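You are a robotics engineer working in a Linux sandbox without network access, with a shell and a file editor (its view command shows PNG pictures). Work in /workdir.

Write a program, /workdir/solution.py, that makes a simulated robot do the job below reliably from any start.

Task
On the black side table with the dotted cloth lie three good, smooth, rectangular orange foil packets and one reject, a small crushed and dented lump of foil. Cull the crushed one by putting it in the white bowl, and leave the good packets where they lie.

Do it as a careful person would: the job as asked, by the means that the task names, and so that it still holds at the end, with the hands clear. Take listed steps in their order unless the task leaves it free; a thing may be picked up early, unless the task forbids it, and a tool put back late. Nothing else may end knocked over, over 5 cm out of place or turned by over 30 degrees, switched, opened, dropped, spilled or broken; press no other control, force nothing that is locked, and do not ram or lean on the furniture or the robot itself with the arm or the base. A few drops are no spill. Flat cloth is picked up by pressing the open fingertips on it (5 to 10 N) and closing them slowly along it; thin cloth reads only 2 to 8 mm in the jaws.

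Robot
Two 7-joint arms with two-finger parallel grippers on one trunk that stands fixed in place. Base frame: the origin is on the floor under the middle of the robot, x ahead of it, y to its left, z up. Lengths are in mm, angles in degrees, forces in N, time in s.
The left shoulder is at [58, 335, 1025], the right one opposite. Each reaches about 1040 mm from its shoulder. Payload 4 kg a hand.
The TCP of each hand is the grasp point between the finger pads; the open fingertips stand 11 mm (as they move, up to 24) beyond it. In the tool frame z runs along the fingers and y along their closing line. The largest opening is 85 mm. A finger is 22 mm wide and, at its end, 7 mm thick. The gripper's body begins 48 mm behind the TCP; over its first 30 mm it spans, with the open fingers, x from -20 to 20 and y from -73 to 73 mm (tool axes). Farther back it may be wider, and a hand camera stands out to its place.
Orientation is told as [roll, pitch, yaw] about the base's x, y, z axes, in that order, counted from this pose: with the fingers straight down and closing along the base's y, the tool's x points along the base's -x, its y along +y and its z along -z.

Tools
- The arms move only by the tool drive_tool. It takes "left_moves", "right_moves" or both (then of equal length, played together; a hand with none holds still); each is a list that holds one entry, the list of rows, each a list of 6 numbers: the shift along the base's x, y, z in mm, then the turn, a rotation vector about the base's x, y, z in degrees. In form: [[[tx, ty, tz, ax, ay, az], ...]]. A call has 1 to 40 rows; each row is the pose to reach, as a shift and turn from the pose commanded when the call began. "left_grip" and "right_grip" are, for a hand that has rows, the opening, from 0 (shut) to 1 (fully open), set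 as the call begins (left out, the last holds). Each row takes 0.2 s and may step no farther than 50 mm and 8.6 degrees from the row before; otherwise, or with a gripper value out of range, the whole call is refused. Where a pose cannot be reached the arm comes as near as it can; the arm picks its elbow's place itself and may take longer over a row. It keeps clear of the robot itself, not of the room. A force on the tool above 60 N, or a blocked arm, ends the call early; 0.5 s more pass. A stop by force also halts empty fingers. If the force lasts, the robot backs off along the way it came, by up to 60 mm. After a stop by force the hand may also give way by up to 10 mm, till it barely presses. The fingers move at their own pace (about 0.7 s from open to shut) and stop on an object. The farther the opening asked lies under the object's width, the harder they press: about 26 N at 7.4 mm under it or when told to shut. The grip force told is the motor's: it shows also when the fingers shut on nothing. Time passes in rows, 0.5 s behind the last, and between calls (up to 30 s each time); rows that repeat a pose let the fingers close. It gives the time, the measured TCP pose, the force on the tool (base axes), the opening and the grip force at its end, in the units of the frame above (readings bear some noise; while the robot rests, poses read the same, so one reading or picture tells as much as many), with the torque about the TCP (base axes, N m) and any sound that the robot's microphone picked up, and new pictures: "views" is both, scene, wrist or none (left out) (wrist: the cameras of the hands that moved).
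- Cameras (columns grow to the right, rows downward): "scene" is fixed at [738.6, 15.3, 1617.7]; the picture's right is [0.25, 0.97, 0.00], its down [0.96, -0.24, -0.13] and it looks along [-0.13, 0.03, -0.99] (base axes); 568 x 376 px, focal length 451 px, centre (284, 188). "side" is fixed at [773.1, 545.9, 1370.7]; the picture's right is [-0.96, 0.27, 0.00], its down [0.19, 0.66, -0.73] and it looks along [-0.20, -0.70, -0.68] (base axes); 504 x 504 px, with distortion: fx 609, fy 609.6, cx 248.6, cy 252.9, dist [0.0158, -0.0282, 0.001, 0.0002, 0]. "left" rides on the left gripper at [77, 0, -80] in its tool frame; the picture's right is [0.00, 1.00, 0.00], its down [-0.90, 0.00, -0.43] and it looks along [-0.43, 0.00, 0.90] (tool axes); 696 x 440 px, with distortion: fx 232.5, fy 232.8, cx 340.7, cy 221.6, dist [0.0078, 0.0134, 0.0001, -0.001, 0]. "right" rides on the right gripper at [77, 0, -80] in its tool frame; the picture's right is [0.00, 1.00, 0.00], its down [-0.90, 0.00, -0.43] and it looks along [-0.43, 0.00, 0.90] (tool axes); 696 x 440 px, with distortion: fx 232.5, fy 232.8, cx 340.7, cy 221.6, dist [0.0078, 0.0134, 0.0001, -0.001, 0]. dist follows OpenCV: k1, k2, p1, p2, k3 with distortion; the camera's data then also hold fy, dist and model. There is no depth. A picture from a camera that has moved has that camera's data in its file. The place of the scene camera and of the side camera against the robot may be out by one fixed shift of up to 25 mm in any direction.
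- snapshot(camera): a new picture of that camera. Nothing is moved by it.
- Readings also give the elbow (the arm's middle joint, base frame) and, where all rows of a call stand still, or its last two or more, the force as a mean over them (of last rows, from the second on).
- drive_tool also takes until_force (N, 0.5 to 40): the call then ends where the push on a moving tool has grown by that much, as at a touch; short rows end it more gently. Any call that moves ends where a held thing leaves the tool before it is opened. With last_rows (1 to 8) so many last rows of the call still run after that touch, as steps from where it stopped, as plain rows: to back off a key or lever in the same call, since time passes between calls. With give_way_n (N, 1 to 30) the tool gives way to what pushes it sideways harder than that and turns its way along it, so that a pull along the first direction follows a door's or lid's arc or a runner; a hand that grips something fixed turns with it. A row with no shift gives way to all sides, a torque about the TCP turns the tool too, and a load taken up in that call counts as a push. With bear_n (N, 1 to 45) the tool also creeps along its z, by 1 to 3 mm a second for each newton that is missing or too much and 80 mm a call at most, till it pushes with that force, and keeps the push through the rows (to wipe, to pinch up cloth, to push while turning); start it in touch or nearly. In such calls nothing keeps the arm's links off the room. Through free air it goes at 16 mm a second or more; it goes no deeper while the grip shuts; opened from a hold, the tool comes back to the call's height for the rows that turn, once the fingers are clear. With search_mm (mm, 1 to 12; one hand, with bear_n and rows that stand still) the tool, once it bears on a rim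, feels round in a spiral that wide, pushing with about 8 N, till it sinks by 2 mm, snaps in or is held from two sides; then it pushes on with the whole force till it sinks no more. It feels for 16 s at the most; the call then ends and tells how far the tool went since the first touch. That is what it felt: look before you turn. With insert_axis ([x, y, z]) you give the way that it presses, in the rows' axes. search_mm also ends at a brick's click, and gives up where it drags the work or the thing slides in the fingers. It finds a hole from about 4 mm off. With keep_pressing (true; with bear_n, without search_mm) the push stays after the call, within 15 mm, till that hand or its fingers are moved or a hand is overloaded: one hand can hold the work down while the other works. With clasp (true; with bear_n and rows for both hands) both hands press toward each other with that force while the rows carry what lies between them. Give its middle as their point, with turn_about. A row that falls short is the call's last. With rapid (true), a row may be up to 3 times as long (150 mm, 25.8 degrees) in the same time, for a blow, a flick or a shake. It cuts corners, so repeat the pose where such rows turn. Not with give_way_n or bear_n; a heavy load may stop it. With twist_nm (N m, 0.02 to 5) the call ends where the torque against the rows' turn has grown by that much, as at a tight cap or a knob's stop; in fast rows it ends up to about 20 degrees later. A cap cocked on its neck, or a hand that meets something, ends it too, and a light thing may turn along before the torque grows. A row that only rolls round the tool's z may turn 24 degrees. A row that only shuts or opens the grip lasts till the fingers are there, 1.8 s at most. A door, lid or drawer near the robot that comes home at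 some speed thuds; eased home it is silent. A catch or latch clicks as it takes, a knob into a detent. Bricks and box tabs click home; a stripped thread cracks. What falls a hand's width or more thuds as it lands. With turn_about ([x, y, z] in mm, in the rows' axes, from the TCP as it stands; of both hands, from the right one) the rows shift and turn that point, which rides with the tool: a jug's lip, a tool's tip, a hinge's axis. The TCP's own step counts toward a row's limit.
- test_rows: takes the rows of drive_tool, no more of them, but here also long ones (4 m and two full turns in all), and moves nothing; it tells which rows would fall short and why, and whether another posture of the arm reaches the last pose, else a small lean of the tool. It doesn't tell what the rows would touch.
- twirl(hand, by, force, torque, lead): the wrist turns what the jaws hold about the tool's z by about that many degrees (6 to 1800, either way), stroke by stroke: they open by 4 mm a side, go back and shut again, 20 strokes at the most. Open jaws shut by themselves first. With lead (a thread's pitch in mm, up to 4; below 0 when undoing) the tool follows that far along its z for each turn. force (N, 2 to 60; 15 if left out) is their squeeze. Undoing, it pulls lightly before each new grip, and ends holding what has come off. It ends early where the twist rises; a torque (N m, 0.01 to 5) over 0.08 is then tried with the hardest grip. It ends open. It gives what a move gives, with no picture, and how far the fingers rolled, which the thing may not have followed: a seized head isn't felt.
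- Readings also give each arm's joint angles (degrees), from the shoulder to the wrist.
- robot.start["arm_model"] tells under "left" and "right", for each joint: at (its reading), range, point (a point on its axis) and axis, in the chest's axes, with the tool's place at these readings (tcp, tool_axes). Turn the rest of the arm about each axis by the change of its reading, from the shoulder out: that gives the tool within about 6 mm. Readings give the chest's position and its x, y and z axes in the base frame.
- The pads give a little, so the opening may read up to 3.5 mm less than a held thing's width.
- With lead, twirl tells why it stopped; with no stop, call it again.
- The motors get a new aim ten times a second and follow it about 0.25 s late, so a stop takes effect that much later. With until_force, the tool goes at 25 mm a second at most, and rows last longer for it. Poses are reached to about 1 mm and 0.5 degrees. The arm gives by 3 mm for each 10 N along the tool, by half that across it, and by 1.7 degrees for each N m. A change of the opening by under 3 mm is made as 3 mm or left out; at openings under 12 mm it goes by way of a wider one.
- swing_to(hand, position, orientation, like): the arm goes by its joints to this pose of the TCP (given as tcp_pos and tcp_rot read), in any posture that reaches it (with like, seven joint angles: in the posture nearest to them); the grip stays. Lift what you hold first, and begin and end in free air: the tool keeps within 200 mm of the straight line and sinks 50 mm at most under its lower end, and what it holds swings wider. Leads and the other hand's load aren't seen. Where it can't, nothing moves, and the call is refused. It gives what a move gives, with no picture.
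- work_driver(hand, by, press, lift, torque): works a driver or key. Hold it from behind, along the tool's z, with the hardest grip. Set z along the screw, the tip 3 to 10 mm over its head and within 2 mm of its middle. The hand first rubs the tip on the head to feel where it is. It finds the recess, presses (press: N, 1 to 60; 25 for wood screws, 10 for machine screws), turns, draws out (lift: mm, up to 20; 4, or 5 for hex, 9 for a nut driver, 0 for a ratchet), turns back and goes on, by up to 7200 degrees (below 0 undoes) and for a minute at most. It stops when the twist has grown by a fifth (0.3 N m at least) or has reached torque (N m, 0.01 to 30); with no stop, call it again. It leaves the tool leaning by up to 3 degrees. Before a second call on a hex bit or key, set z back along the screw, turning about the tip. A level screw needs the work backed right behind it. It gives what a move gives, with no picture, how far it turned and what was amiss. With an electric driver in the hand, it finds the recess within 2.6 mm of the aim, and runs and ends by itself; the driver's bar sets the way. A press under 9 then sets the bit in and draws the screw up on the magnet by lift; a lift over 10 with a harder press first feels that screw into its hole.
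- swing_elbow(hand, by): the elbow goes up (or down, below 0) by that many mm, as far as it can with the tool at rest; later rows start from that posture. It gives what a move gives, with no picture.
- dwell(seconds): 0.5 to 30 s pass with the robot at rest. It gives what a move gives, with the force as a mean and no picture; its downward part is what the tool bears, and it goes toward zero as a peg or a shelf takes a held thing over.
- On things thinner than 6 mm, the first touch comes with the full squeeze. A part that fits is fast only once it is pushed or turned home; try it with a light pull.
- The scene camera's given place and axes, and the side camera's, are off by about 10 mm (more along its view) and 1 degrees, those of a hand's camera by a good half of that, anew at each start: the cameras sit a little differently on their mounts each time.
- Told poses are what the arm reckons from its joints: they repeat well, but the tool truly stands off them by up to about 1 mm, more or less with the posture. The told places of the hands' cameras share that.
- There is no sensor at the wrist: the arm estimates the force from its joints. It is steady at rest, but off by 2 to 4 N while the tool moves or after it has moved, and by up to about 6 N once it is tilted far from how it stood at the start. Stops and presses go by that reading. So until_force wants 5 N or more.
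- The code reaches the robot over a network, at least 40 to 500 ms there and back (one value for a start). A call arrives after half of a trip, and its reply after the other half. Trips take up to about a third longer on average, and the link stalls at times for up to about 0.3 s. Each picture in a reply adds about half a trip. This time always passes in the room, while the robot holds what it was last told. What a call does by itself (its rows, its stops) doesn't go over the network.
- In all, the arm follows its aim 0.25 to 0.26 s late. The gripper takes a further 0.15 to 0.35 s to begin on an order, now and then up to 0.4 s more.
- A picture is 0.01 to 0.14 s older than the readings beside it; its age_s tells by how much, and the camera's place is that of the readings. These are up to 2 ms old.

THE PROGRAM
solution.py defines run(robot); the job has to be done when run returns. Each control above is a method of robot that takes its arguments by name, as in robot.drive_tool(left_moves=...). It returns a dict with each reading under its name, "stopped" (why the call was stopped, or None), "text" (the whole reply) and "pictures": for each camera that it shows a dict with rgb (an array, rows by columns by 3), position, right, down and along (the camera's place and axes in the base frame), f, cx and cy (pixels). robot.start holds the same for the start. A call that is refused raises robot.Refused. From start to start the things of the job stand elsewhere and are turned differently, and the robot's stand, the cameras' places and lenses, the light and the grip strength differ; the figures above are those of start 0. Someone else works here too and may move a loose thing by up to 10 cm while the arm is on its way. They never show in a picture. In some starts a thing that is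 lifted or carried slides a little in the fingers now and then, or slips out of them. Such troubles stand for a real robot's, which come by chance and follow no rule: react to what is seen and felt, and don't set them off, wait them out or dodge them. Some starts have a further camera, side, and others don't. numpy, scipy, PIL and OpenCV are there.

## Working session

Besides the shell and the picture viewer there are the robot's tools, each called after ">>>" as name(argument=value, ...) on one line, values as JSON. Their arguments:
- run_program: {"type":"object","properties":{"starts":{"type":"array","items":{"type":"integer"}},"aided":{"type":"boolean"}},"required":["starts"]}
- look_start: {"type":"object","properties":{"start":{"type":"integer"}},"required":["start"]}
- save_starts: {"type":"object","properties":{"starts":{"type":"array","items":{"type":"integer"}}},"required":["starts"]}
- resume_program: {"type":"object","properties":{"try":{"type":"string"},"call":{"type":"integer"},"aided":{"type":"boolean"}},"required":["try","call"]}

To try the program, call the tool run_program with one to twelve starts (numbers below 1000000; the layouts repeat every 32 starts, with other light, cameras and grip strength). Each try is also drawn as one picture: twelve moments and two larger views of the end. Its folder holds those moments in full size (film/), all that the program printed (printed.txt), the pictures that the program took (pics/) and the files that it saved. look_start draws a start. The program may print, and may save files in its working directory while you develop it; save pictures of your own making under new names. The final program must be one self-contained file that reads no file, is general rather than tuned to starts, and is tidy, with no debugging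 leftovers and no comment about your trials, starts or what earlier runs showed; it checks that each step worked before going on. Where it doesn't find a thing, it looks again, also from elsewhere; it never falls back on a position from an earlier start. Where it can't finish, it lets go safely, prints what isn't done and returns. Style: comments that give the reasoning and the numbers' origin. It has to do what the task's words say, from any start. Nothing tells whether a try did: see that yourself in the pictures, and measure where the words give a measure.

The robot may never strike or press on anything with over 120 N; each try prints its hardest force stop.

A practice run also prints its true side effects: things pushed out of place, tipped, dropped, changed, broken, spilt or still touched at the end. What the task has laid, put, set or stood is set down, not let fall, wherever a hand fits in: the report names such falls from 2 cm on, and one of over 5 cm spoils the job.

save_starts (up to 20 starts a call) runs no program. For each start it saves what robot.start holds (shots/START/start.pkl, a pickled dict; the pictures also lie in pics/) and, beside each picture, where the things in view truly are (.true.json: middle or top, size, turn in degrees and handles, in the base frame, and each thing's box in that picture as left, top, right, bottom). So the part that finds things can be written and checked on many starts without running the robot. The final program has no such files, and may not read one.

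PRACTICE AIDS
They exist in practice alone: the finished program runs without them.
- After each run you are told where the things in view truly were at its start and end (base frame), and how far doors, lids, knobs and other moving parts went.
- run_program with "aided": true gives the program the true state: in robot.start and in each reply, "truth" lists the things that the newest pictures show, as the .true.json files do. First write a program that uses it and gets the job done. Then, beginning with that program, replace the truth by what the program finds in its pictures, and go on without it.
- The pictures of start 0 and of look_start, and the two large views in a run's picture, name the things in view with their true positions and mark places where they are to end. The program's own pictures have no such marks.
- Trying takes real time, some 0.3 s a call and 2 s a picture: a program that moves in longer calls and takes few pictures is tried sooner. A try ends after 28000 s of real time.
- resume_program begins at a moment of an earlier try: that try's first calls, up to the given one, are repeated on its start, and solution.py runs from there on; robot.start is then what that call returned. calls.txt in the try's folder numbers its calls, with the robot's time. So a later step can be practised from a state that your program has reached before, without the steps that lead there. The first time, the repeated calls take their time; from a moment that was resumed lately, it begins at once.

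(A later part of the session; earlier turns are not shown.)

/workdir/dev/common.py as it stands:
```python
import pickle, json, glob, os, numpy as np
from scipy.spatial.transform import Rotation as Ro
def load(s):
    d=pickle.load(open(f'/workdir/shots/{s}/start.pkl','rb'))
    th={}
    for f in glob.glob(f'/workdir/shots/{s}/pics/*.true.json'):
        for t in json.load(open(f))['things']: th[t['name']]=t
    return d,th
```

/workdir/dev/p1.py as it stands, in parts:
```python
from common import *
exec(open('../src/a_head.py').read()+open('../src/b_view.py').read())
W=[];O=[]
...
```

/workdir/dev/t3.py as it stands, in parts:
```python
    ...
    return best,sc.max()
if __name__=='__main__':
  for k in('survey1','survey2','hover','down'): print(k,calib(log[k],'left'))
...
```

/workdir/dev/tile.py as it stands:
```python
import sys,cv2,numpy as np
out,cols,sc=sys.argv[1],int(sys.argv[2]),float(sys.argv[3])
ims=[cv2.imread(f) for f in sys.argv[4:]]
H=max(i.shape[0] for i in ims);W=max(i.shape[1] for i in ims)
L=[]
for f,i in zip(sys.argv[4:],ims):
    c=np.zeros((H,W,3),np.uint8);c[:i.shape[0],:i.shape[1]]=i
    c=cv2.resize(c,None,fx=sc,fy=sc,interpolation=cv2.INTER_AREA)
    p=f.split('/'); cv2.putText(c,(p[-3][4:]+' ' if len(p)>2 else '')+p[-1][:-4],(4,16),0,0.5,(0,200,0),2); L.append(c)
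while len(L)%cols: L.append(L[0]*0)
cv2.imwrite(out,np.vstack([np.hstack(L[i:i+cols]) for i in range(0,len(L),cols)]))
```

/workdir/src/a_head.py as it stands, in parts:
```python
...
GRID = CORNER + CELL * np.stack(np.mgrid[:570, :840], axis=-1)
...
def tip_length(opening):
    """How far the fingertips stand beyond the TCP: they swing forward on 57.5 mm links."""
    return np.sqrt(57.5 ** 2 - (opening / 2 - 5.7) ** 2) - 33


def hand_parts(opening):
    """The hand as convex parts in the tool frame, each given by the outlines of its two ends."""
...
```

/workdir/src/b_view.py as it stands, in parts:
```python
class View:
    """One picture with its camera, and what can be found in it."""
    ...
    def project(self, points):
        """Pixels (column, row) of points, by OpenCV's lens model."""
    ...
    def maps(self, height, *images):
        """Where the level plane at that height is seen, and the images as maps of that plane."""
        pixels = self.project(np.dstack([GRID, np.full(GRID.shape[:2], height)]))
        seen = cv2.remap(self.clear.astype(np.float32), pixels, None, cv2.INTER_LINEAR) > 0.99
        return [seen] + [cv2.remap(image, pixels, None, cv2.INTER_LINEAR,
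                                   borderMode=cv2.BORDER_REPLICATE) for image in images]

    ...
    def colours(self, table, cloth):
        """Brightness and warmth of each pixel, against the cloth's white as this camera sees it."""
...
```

```bash
cd /workdir && ls runs/032_start1 runs/032_start1/pics && python dev/tile.py dev/a.png 4 0.62 runs/032_start{1,9,18,8}/pics/*[lt].png && python - <<'E'
import pickle
l=pickle.load(open('runs/032_start1/log.pkl','rb'))
print(l[0][6]); print({k:v for k,v in l[0][2].items() if k!='rgb'})
E
```

```text
runs/032_start1:
calls.txt
film
film.png
log.pkl
pics
printed.txt
solution.py

runs/032_start1/pics:
000_left.json
000_left.png
000_right.json
000_right.png
000_scene.json
000_scene.png
000_side.json
000_side.png
008_right.json
008_right.png
010_right.json
010_right.png
014_right.json
014_right.png
019_right.json
019_right.png
[{'name': 'crumpled foil wad', 'centre': [887.0, -38.0, 717.0], 'size': [79.0, 52.0, 30.0], 'yaw': 95.0, 'tilt': 0, 'foot_top_z': [702.0, 732.0]}, {'name': 'rag bowl', 'centre': [746.0, -220.0, 736.0], 'size': [150.0, 148.0, 68.0], 'yaw': 49.0, 'tilt': 0, 'foot_top_z': [702.0, 770.0]}, {'name': 'gold foil packet', 'centre': [800.0, 170.0, 713.0], 'size': [136.0, 74.0, 23.0], 'yaw': 0.0, 'tilt': 0, 'foot_top_z': [702.0, 725.0]}, {'name': 'gold foil packet', 'centre': [1000.0, -60.0, 713.0], 'size': [136.0, 74.0, 23.0], 'yaw': -90.0, 'tilt': 0, 'foot_top_z': [702.0, 725.0]}, {'name': 'gold foil packet', 'centre': [1000.0, 140.0, 713.0], 'size': [136.0, 74.0, 23.0], 'yaw': -70.0, 'tilt': 0, 'foot_top_z': [702.0, 725.0]}]
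{'position': array([ 732.8, -105.3, 1034.9]), 'right': array([ 2.596e-01, -9.657e-01,  6.000e-04]), 'down': array([-0.9657, -0.2596,  0.0083]), 'along': array([-0.0078, -0.0027, -1.    ]), 'f': 232.5, 'cx': 340.7, 'cy': 221.6, 'fy': 232.8, 'dist': array([ 0.0078,  0.0134,  0.0001, -0.001 ,  0.    ]), 'model': 'radial', 'age_s': 0.051}
```

View /workdir/dev/a.png

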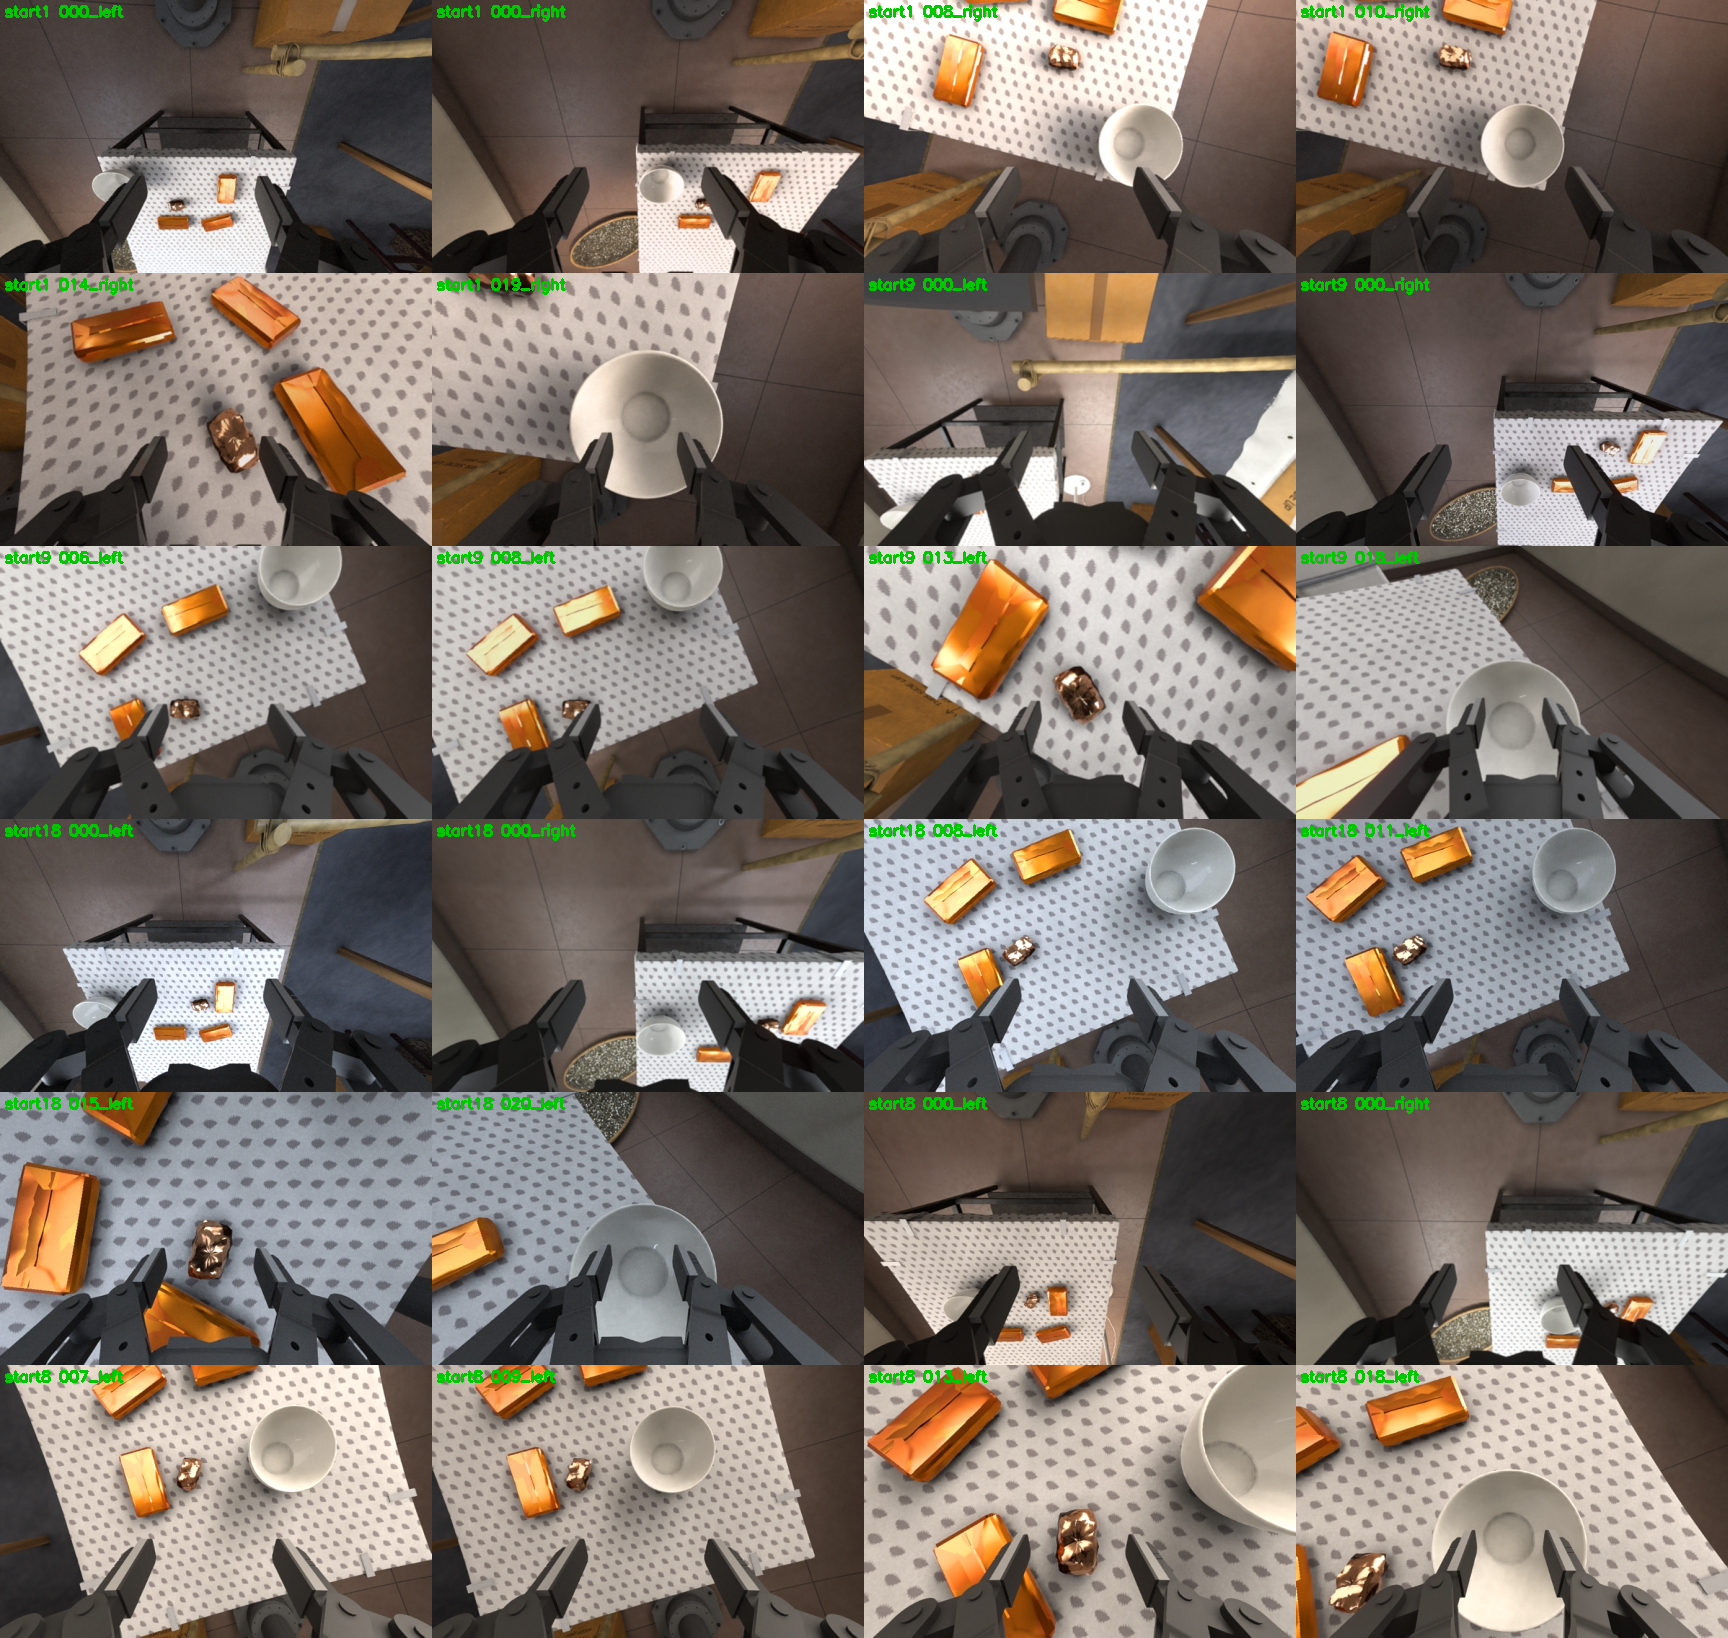

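```bash
cd /workdir/dev && cat > q1.py <<'E'
from common import *
import time
exec(open('../src/a_head.py').read()+open('../src/b_view.py').read())
def edges(w,tip,th=7.5):
    E=[]
    for s in(1,-1):
        a=w/2
        E+= [((11,s*(a+1.5),tip),(11,s*(a+th-1),tip),(0,0,1)),
             ((8,s*a,tip),(-8,s*a,tip),(0,-s*.7,.7)),
             ((-11,s*a,tip-4),(-11,s*a,tip-30),(0,-s,0)),
             ((11,s*(a+th),tip-1),(11,s*(a+th),tip-8),(0,s,0))]
    P=[];N=[]
    for a,b,n in E:
        for t in np.linspace(0,1,6): P.append(np.array(a)*(1-t)+np.array(b)*t);N.append(n)
    return np.array(P),np.array(N,float)
def calib(p,t,R,op):
    v=View(p); P,N=edges(op,tip_length(op)); g=cv2.GaussianBlur(np.minimum(v.grey,170),(0,0),.8)
    best=np.zeros(3)
    for span,step in((16,1.),(1.5,.25)):
        a=np.arange(-span,span+.01,step); D=best+np.stack(np.meshgrid(a,a,a,indexing='ij'),-1).reshape(-1,3)
        sc=0
        for sg in(1,-1):
            uv=v.project(t+((P+sg*.7*N)[None]-D[:,None])@R.T)
            sc=sc+sg*np.concatenate([cv2.remap(g,u,None,cv2.INTER_LINEAR) for u in np.array_split(uv,4)]).mean(1)
        best=D[np.argmax(sc)]
    return best,sc.max()
def mk(e,d):
    tag,h,p,t,R,op,tr=e; p=dict(p); p['position']=p['position']+R@d
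    return View(p,[t+q@R.T for q in hand_parts(op)[:-1]])
def sweep(a,b,hs):
    out=[]
    for z in hs:
        (s1,g1),(s2,g2)=a.maps(z,a.grey),b.maps(z,b.grey); m=s1&s2
        g1=g1-cv2.blur(g1,(15,15));g2=g2-cv2.blur(g2,(15,15))
        out.append(np.corrcoef(g1[m],g2[m])[0,1])
    return np.array(out)
LOG={s:pickle.load(open(f'../runs/032_start{s}/log.pkl','rb')) for s in(1,9,18,20,8,38,7,21)}
if __name__=='__main__':
  for s,l in LOG.items():
    e=l[0]; print(s,e[1],'cam',np.round((e[2]['position']-e[3])@e[4]),round(e[2]['f']),[ (np.round(c[0],1).tolist(),int(c[1])) for c in [calib(*e[2:6]) for e in l]])
    d=calib(*l[2][2:6])[0]; hs=np.arange(690,715,1.); t=time.time(); r=sweep(mk(l[0],d),mk(l[1],d),hs); print('   table',hs[np.argmax(r)],r.max().round(2),round(time.time()-t,1))
E
python q1.py
```

```text
1 right cam [ 76.  -0. -81.] 232 [([1.2, -3.5, 3.0], 27), ([4.2, -1.8, -2.0], 14), ([-2.8, -1.2, 8.0], 57), ([-2.5, -1.0, 8.2], 42)]
   table 703.0 0.66 1.6
9 left cam [ 76.  -1. -80.] 232 [([0.2, -5.2, -9.0], 33), ([-12.2, -9.5, 2.2], 29), ([-0.2, -5.8, -8.0], 45), ([-1.8, -5.2, -8.8], 34)]
   table 702.0 0.77 1.6
18 left cam [ 76.  -0. -80.] 232 [([-5.8, 1.5, -0.5], 40), ([-4.5, 2.0, -0.2], 44), ([-4.5, 1.0, -1.0], 50), ([-4.2, 1.0, -0.8], 36)]
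   table 704.0 0.63 1.6
20 right cam [ 77.  -0. -81.] 232 [([2.0, -5.8, -1.2], 24), ([0.8, -1.8, 0.2], 21), ([-3.0, -4.0, 5.0], 40), ([-3.0, -3.8, 4.2], 47)]
   table 703.0 0.68 1.6
8 left cam [ 77.  -0. -80.] 232 [([-3.8, -2.0, 11.8], 48), ([-3.5, -2.0, 11.8], 47), ([3.2, -4.2, 6.8], 37), ([-3.8, -2.0, 11.5], 43)]
   table 709.0 0.8 1.6
38 left cam [ 76.  -0. -80.] 232 [([2.8, -4.8, 4.5], 27), ([9.2, -0.8, -6.8], 24), ([3.2, -9.2, 2.5], 37), ([-1.2, -6.5, 8.5], 43)]
   table 707.0 0.57 1.6
7 left cam [ 77.  -0. -80.] 232 [([-5.2, 5.8, -1.5], 33), ([0.8, 9.0, -7.2], 35), ([-4.2, 5.2, -1.5], 40), ([-2.2, 5.5, -1.0], 40)]
   table 704.0 0.66 1.6
21 left cam [ 77.  -0. -80.] 232 [([7.0, -4.8, 10.5], 25), ([3.5, -2.2, 5.5], 22), ([-0.2, -4.8, 10.5], 53), ([-0.8, -4.5, 10.5], 38)]
   table 705.0 0.74 1.6
```

```bash
cd /workdir/dev && cat > q2.py <<'E'
from q1 import *
from scipy.optimize import least_squares
def mk6(e,x,blind=True):
    tag,h,p,t,R,op,tr=e; p=dict(p); p['position']=p['position']+R@x[:3]
    T=Rotation.from_rotvec(R@x[3:6],degrees=True).as_matrix()
    for k in('right','down','along'): p[k]=T@p[k]
    return p
def fit(l,x0,verbose=False):
    vs=[View(mk6(e,x0),[e[3]+q@e[4].T for q in hand_parts(e[5])[:-1]]) for e in l]
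    cloth=np.zeros(GRID.shape[:2],bool)
    for v in vs[:2]: cloth|=v.cloth(x0[6])
    pts=GRID[::3,::3][cloth[::3,::3]]
    tex=[];seen=[]
    for v in vs:
        g=np.log(v.grey+10); tex.append(np.clip(cv2.GaussianBlur(g,(0,0),1.2)-cv2.GaussianBlur(g,(0,0),7),-.2,.2))
        b,w=v.colours(x0[6],cloth); ok=v.clear&(cv2.dilate((w>.12).astype(np.uint8),np.ones((15,15)))==0)
        uv=v.project(np.c_[pts,np.full(len(pts),x0[6])]); seen.append(ndimage.map_coordinates(cv2.erode(ok.astype(np.uint8),np.ones((15,15)),borderValue=0),uv.T[::-1],order=0)>0)
    seen=np.array(seen); keep=seen.sum(0)>1; pts=pts[keep]; seen=seen[:,keep]
    def res(x):
        S=[]
        for v,e,t in zip(vs,l,tex):
            v.camera=mk6(e,x); S.append(ndimage.map_coordinates(t,v.project(np.c_[pts,np.full(len(pts),x[6])]).T[::-1],order=1))
        S=np.array(S); S=S-(S*seen).sum(0)/seen.sum(0)
        return np.r_[S[seen],x[:3]/6*.05,x[3:6]/.55*.05]
    def jac(x):
        st=np.array([.3,.3,.3,.05,.05,.05,.3]); return np.array([(res(x+d)-res(x-d))/(2*d.sum()) for d in np.diag(st)]).T
    r=least_squares(res,x0,jac,loss='soft_l1',f_scale=.04,x_scale=[6,6,6,.5,.5,.5,6],max_nfev=25)
    return r.x,np.std(r.fun),r.nfev
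if __name__=='__main__':
  X={}
  for s,l in LOG.items():
    hs=np.arange(680,725,2.); z=hs[np.argmax(sweep(mk(l[0],np.zeros(3)),mk(l[1],np.zeros(3)),hs))]
    t=time.time(); x,sd,n=fit(l,np.r_[np.zeros(6),z]); X[s]=x
    print(s,z,np.round(x,2),round(sd,3),n,round(time.time()-t,1),'leans',[round(float(np.degrees(np.arccos(-e[4][2,2])))) for e in l])
  pickle.dump(X,open('X.pkl','wb'))
E
python q2.py
```

```text
1 712.0 [-2.9500e+00  3.4000e-01  4.2000e+00  2.0000e-02  8.0000e-02  1.3000e-01
  7.0448e+02] 0.028 25 1.7 leans [25, 25, 45, 15]
9 696.0 [-2.1500e+00 -5.4300e+00 -9.0200e+00  7.0000e-02  3.4000e-01 -1.2000e-01
  6.9991e+02] 0.026 25 2.4 leans [25, 25, 15, 55]
18 706.0 [-6.5000e+00 -3.3000e-01 -1.6700e+00 -8.0000e-02 -1.2000e-01 -2.6000e-01
  7.0066e+02] 0.026 25 2.3 leans [25, 25, 25, 45]
20 710.0 [-5.5700e+00 -2.1200e+00  6.7900e+00 -2.7000e-01 -1.3000e-01  3.4000e-01
  6.9774e+02] 0.033 25 2.0 leans [25, 25, 15, 35]
8 714.0 [-7.4000e+00  2.2000e-01  1.5510e+01  2.0000e-02 -1.0000e-01  4.0000e-02
  6.9596e+02] 0.03 25 3.1 leans [25, 25, 35, 35]
38 708.0 [-5.280e+00  3.200e-01  1.283e+01  3.600e-01 -2.000e-02 -6.500e-01
  6.961e+02] 0.028 25 1.8 leans [25, 25, 15, 35]
7 704.0 [-1.1600e+00  4.0600e+00 -1.2010e+01  8.0000e-02  5.3000e-01 -5.7000e-01
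  7.1071e+02] 0.033 25 2.7 leans [25, 25, 15, 20]
21 714.0 [-1.2700e+00 -2.7200e+00  1.0010e+01  4.7000e-01 -3.4000e-01  8.0000e-02
  7.0146e+02] 0.026 25 2.3 leans [25, 25, 15, 35]
```

```bash
cd /workdir/dev && cat > q3.py <<'E'
from q1 import *
ims=[]
for s,k,d in ((8,0,(-3.8,-2,11.8)),(18,0,(-4.5,2,-.3)),(9,2,(-.2,-5.8,-8)),(21,2,(-.2,-4.8,10.5))):
    e=LOG[s][k]; v=mk(e,np.array(d)); S=5
    im=cv2.resize(e[2]['rgb'][...,::-1],None,fx=S,fy=S,interpolation=cv2.INTER_CUBIC)
    im=(255*(im/255.)**.7).astype(np.uint8)
    P,N=edges(e[5],tip_length(e[5]))
    for u in (v.project(e[3]+P@e[4].T)+.5)*S-.5: cv2.circle(im,(int(u[0]),int(u[1])),2,(0,0,255),-1)
    c=(v.project(e[3]+np.array([0,0,0])@e[4].T)*S).astype(int)
    im=cv2.copyMakeBorder(im,0,400,0,0,0)
    ims.append(im[c[1]-200:c[1]+230,c[0]-750:c[0]+750])
cv2.imwrite('a.png',np.vstack(ims))
E
python q3.py
```

```text
(no output)
```

View /workdir/dev/a.png

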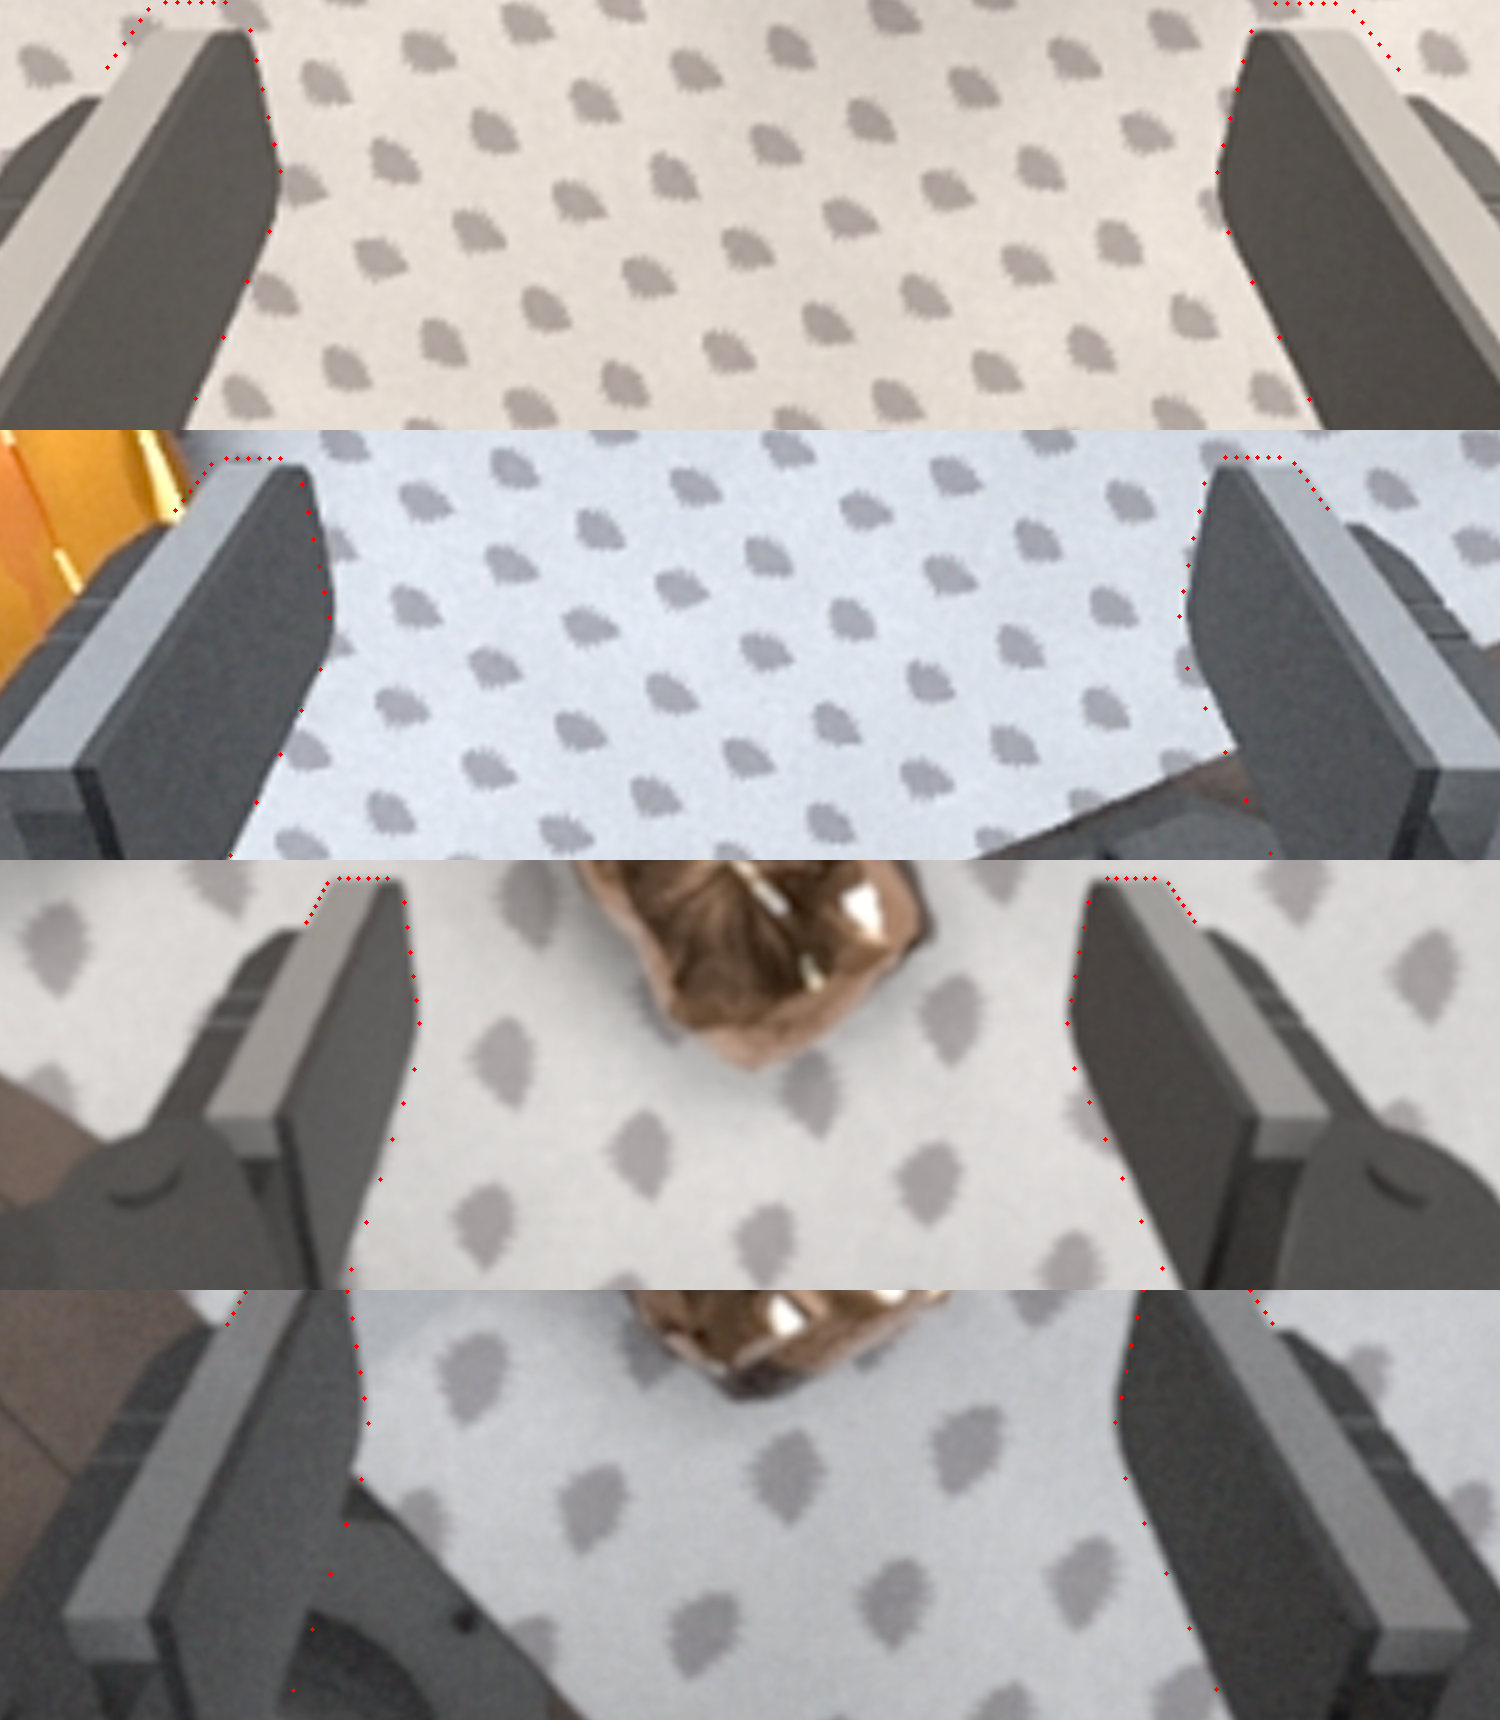

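```bash
cd /workdir/dev && cat > q4.py <<'E'
from q1 import *
np.set_printoptions(suppress=True,linewidth=200)
def edges2(w,th=7.5,L=37.5,dt=0,strip=1.):
    tip=tip_length(w)+dt; a=w/2
    E=[((11,a,tip),(11,a+th,tip),(0,0,1)),((11,a,tip-L),(11,a+th,tip-L),(0,0,1)),
       ((11,a,tip),(-11,a,tip),(0,-.7,.7)),
       ((-11,a,tip),(-11,a,tip-L),(0,1,0)),
       ((11,a+strip,tip),(11,a+strip,tip-L),(0,1,0)),
       ((11,a+th,tip),(11,a+th,tip-L),(0,1,0))]
    P=np.concatenate([np.linspace(p,q,10)[1:-1] for p,q,n in E]); N=np.repeat([n for p,q,n in E],8,0)
    return np.r_[P,P*[1,-1,1]],np.r_[N,N*[1,-1,1]]
def calib2(es,**k):
    best=np.zeros(3)
    for span,step in((18,1.),(1.5,.25)):
        a=np.arange(-span,span+.01,step); D=best+np.stack(np.meshgrid(a,a,a,indexing='ij'),-1).reshape(-1,3); sc=0
        for e in es:
            p,t,R,op=e[2:6]; v=View(p); P,N=edges2(op,**k); g=cv2.GaussianBlur(np.log(v.grey+10),(0,0),.7)
            S=[np.concatenate([cv2.remap(g,u,None,cv2.INTER_LINEAR) for u in np.array_split(v.project(t+((P+sg*.6*N)[None]-D[:,None])@R.T),4)]) for sg in(1,-1)]
            sc=sc+np.sqrt(np.abs((S[0]-S[1]).reshape(len(D),-1,8).mean(2))).mean(1)/len(es)
        best=D[np.argmax(sc)]
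    return best,sc.max()
def table(l,d):
    hs=np.arange(696,710,2.); r=sweep(mk(l[0],d),mk(l[1],d),hs); i=np.clip(np.argmax(r),1,len(r)-2)
    return hs[i]+(r[i-1]-r[i+1])/(r[i-1]-2*r[i]+r[i+1])
if __name__=='__main__':
  for s,l in LOG.items():
    t=time.time();c=[calib2([e]) for e in l]; print(s,[(np.round(x[0],1).tolist(),int(x[1]*100)) for x in c],round(table(l,np.median([x[0] for x in c],0)),1),round(time.time()-t))
E
python q4.py
```

```text
1 [([-3.5, -0.8, 9.0], 51), ([-4.0, -1.5, 6.8], 49), ([-4.8, -1.2, 7.5], 61), ([-3.5, -1.0, 9.8], 61)] 702.0 4
9 [([-1.5, -5.2, -10.0], 55), ([-2.0, -5.2, -9.5], 58), ([-1.0, -5.5, -6.5], 59), ([-1.5, -5.2, -10.0], 57)] 703.2 4
18 [([-5.0, 1.5, -1.5], 62), ([-5.5, 1.8, -1.5], 61), ([-5.5, 1.0, -1.5], 67), ([-4.5, 1.0, -2.2], 61)] 704.0 4
20 [([-4.0, -4.0, 3.0], 55), ([-4.0, -4.0, 3.5], 53), ([-4.0, -4.0, 3.8], 57), ([-4.2, -3.8, 3.2], 58)] 704.6 3
8 [([-3.0, -2.0, 11.5], 67), ([-2.8, -1.8, 11.5], 67), ([-2.5, -1.8, 11.2], 67), ([-2.8, -1.8, 10.8], 64)] 702.1 4
38 [([-1.5, -6.2, 8.8], 53), ([-2.2, -6.5, 7.5], 53), ([-2.5, -6.2, 8.0], 59), ([-2.2, -6.5, 7.0], 57)] 700.0 4
7 [([-4.2, 6.0, -1.8], 55), ([-4.0, 6.2, -2.0], 54), ([-4.0, 5.5, -1.8], 59), ([-3.8, 5.5, -2.2], 56)] 704.5 3
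21 [([-1.2, -4.2, 9.8], 58), ([-1.2, -4.5, 9.5], 53), ([-0.8, -4.5, 11.2], 60), ([-1.8, -4.2, 9.5], 60)] 705.3 4
```

```bash
cd /workdir && d=$(ls -d runs/031_* | head -1); sed -n 1,200p $d/solution.py | cut -c1-260; for f in $(ls -d runs/031_* | head -3); do cut -c1-900 $f/printed.txt; done
```

```text
import numpy as np, pickle
from scipy.spatial.transform import Rotation as Ro
R0=np.diag([-1.,1,-1])
SH={'left':np.array([58,335,1025.]),'right':np.array([58,-335,1025.])}
def rot(rpy): return Ro.from_euler('xyz',rpy,degrees=True).as_matrix()@R0
def rpy(R): return Ro.from_matrix(R@R0).as_euler('xyz',degrees=True).tolist()
def lean(az,t):
    a,t=np.radians([az,t]); r=np.array([np.cos(a),np.sin(a),0]); up=np.array([0,0,1.])
    z=r*np.sin(t)-up*np.cos(t); x=r*np.cos(t)+up*np.sin(t)
    return np.column_stack([x,np.cross(z,x),z])
def run(robot):
    S={'r':robot.start}; h='left'
    def rows(p,R,step=30):
        p0=np.array(S['r'][h+'_tcp_pos']);Ra=rot(S['r'][h+'_tcp_rot'])
        rv=Ro.from_matrix(R@Ra.T).as_rotvec(degrees=True); d=p-p0
        n=int(max(1,np.ceil(np.linalg.norm(d)/step),np.ceil(np.linalg.norm(rv)/7)))
        return [(np.r_[d,rv]*(i+1)/n).tolist() for i in range(n)]
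    def go(p,R,step=30,hold=2,**k):
        rr=rows(np.array(p,float),R,step); rr+=[rr[-1]]*hold
        S['r']=robot.drive_tool(**{h+'_moves':[rr]},**k); return S['r']
    def g(a):
        S['r']=robot.drive_tool(**{h+'_moves':[[[0]*6]*3],h+'_grip':min(1,a/85)}); return S['r']
    f=lambda r:f"{r[h+'_opening']}/{r[h+'_finger_force']}"+('!' if r['stopped'] else '')
    def wad():
        t=[t for t in robot.snapshot(camera=h)['truth'] if 'wad' in t['name']][0]; return np.array(t['centre']),t['yaw'],t['tilt']
    def pose(w,y,ph,th,tip=4):
        R=lean(y,th); R=Ro.from_rotvec(np.radians(ph)*np.array([np.cos(np.radians(y)),np.sin(np.radians(y)),0])).as_matrix()@R
        tips=np.array([[x,s*yy,t] for x in(-11,11) for s in(1,-1) for yy,t in((40,18),(32,21.5))])@R.T
        z=702+tip-tips[:,2].min(); k=(z-717)/-R[2,2]
        return np.r_[w[:2]-R[:2,2]*k,z],R
    R=lean(-10,25); p=np.array([620,250,950.])
    g(85)
    S['r']=robot.swing_to(hand=h,position=p.tolist(),orientation=rpy(R),like=[10,30,0,80,0,50,0])
    def aim():
        w,y,_=wad(); az=np.degrees(np.arctan2(w[1]-335,w[0]-58)); return w,az+(y-az+90)%180-90
    rng=np.random.default_rng(int(robot.start['left_tcp_pos'][0]*10+robot.start['pictures']['scene']['rgb'].sum()))
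    w,y=aim(); p,R=pose(w,y,0,28); go(p-R[:,2]*70,R); w,y=aim();  p,R=pose(w,y,0,28); go(p-R[:,2]*70,R,left_grip=66/85)
    out=[]; yy=y+rng.uniform(-4,4)
    p,R=pose(w+np.r_[rng.uniform(-3,3,2),0],yy,0,28); go(p,R,step=12)
    g(57); g(53)
    for a in np.arange(52,50.1,-.25):
        g(a+3.6); r=S['r']=robot.drive_tool(left_moves=[[[0]*6]*6],left_grip=a/85); r2=robot.dwell(seconds=1)
        out.append(f"{a:.2f}:{f(r)}({r2['left_finger_force']})")
        if r2['left_finger_force']>=.65: break
    print(' '.join(out))
    def rel():
        w,y,t=wad(); Rt=rot(S['r']['left_tcp_rot']); return np.round(Rt.T@(w-S['r']['left_tcp_pos'])).astype(int).tolist(),y,t,f(S['r'])
    a0=rel(); go(p+[0,0,90],R,step=15); a1=rel()
    R2=lean(-20,50); go(p+[30,-120,130],R2,step=25); S['r']=robot.dwell(seconds=15); go(p+[-30,60,130],R2,step=25); go(p+[0,0,90],R,step=25); a2=rel()
    print(a0,a1,a2)
    go(p+[0,0,2],R,step=15); g(66); go(p-R[:,2]*70,R)
52.00:52.4/0.0(0.0) 51.75:52.4/0.0(0.0) 51.50:51.7/0.2(0.3) 51.25:51.7/0.7(0.1) 51.00:51.7/0.1(0.1) 50.75:51.3/0.8(0.7)
([2, 0, 15], 15.0, 0, '51.3/0.8') ([2, 0, 15], 15.0, 0, '51.3/0.8') ([2, 0, 15], 14.0, 1, '51.3/1.2')
52.00:52.4/0.5(0.0) 51.75:52.4/0.1(0.0) 51.50:52.1/1.1(0.8)
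([-2, 0, 14], -77.0, 0, '52.1/1.1') ([-2, 1, 14], -77.0, 0, '52.1/0.7') ([-2, 1, 14], -78.0, 0, '52.1/0.3')
52.00:52.4/0.2(0.0) 51.75:52.4/0.0(0.0) 51.50:52.1/1.2(1.1)
([1, -1, 15], -1.0, 0, '52.1/1.2') ([1, -1, 15], -2.0, 0, '51.7/0.4') ([-1, 0, 16], -2.0, 1, '51.7/0.5')
```

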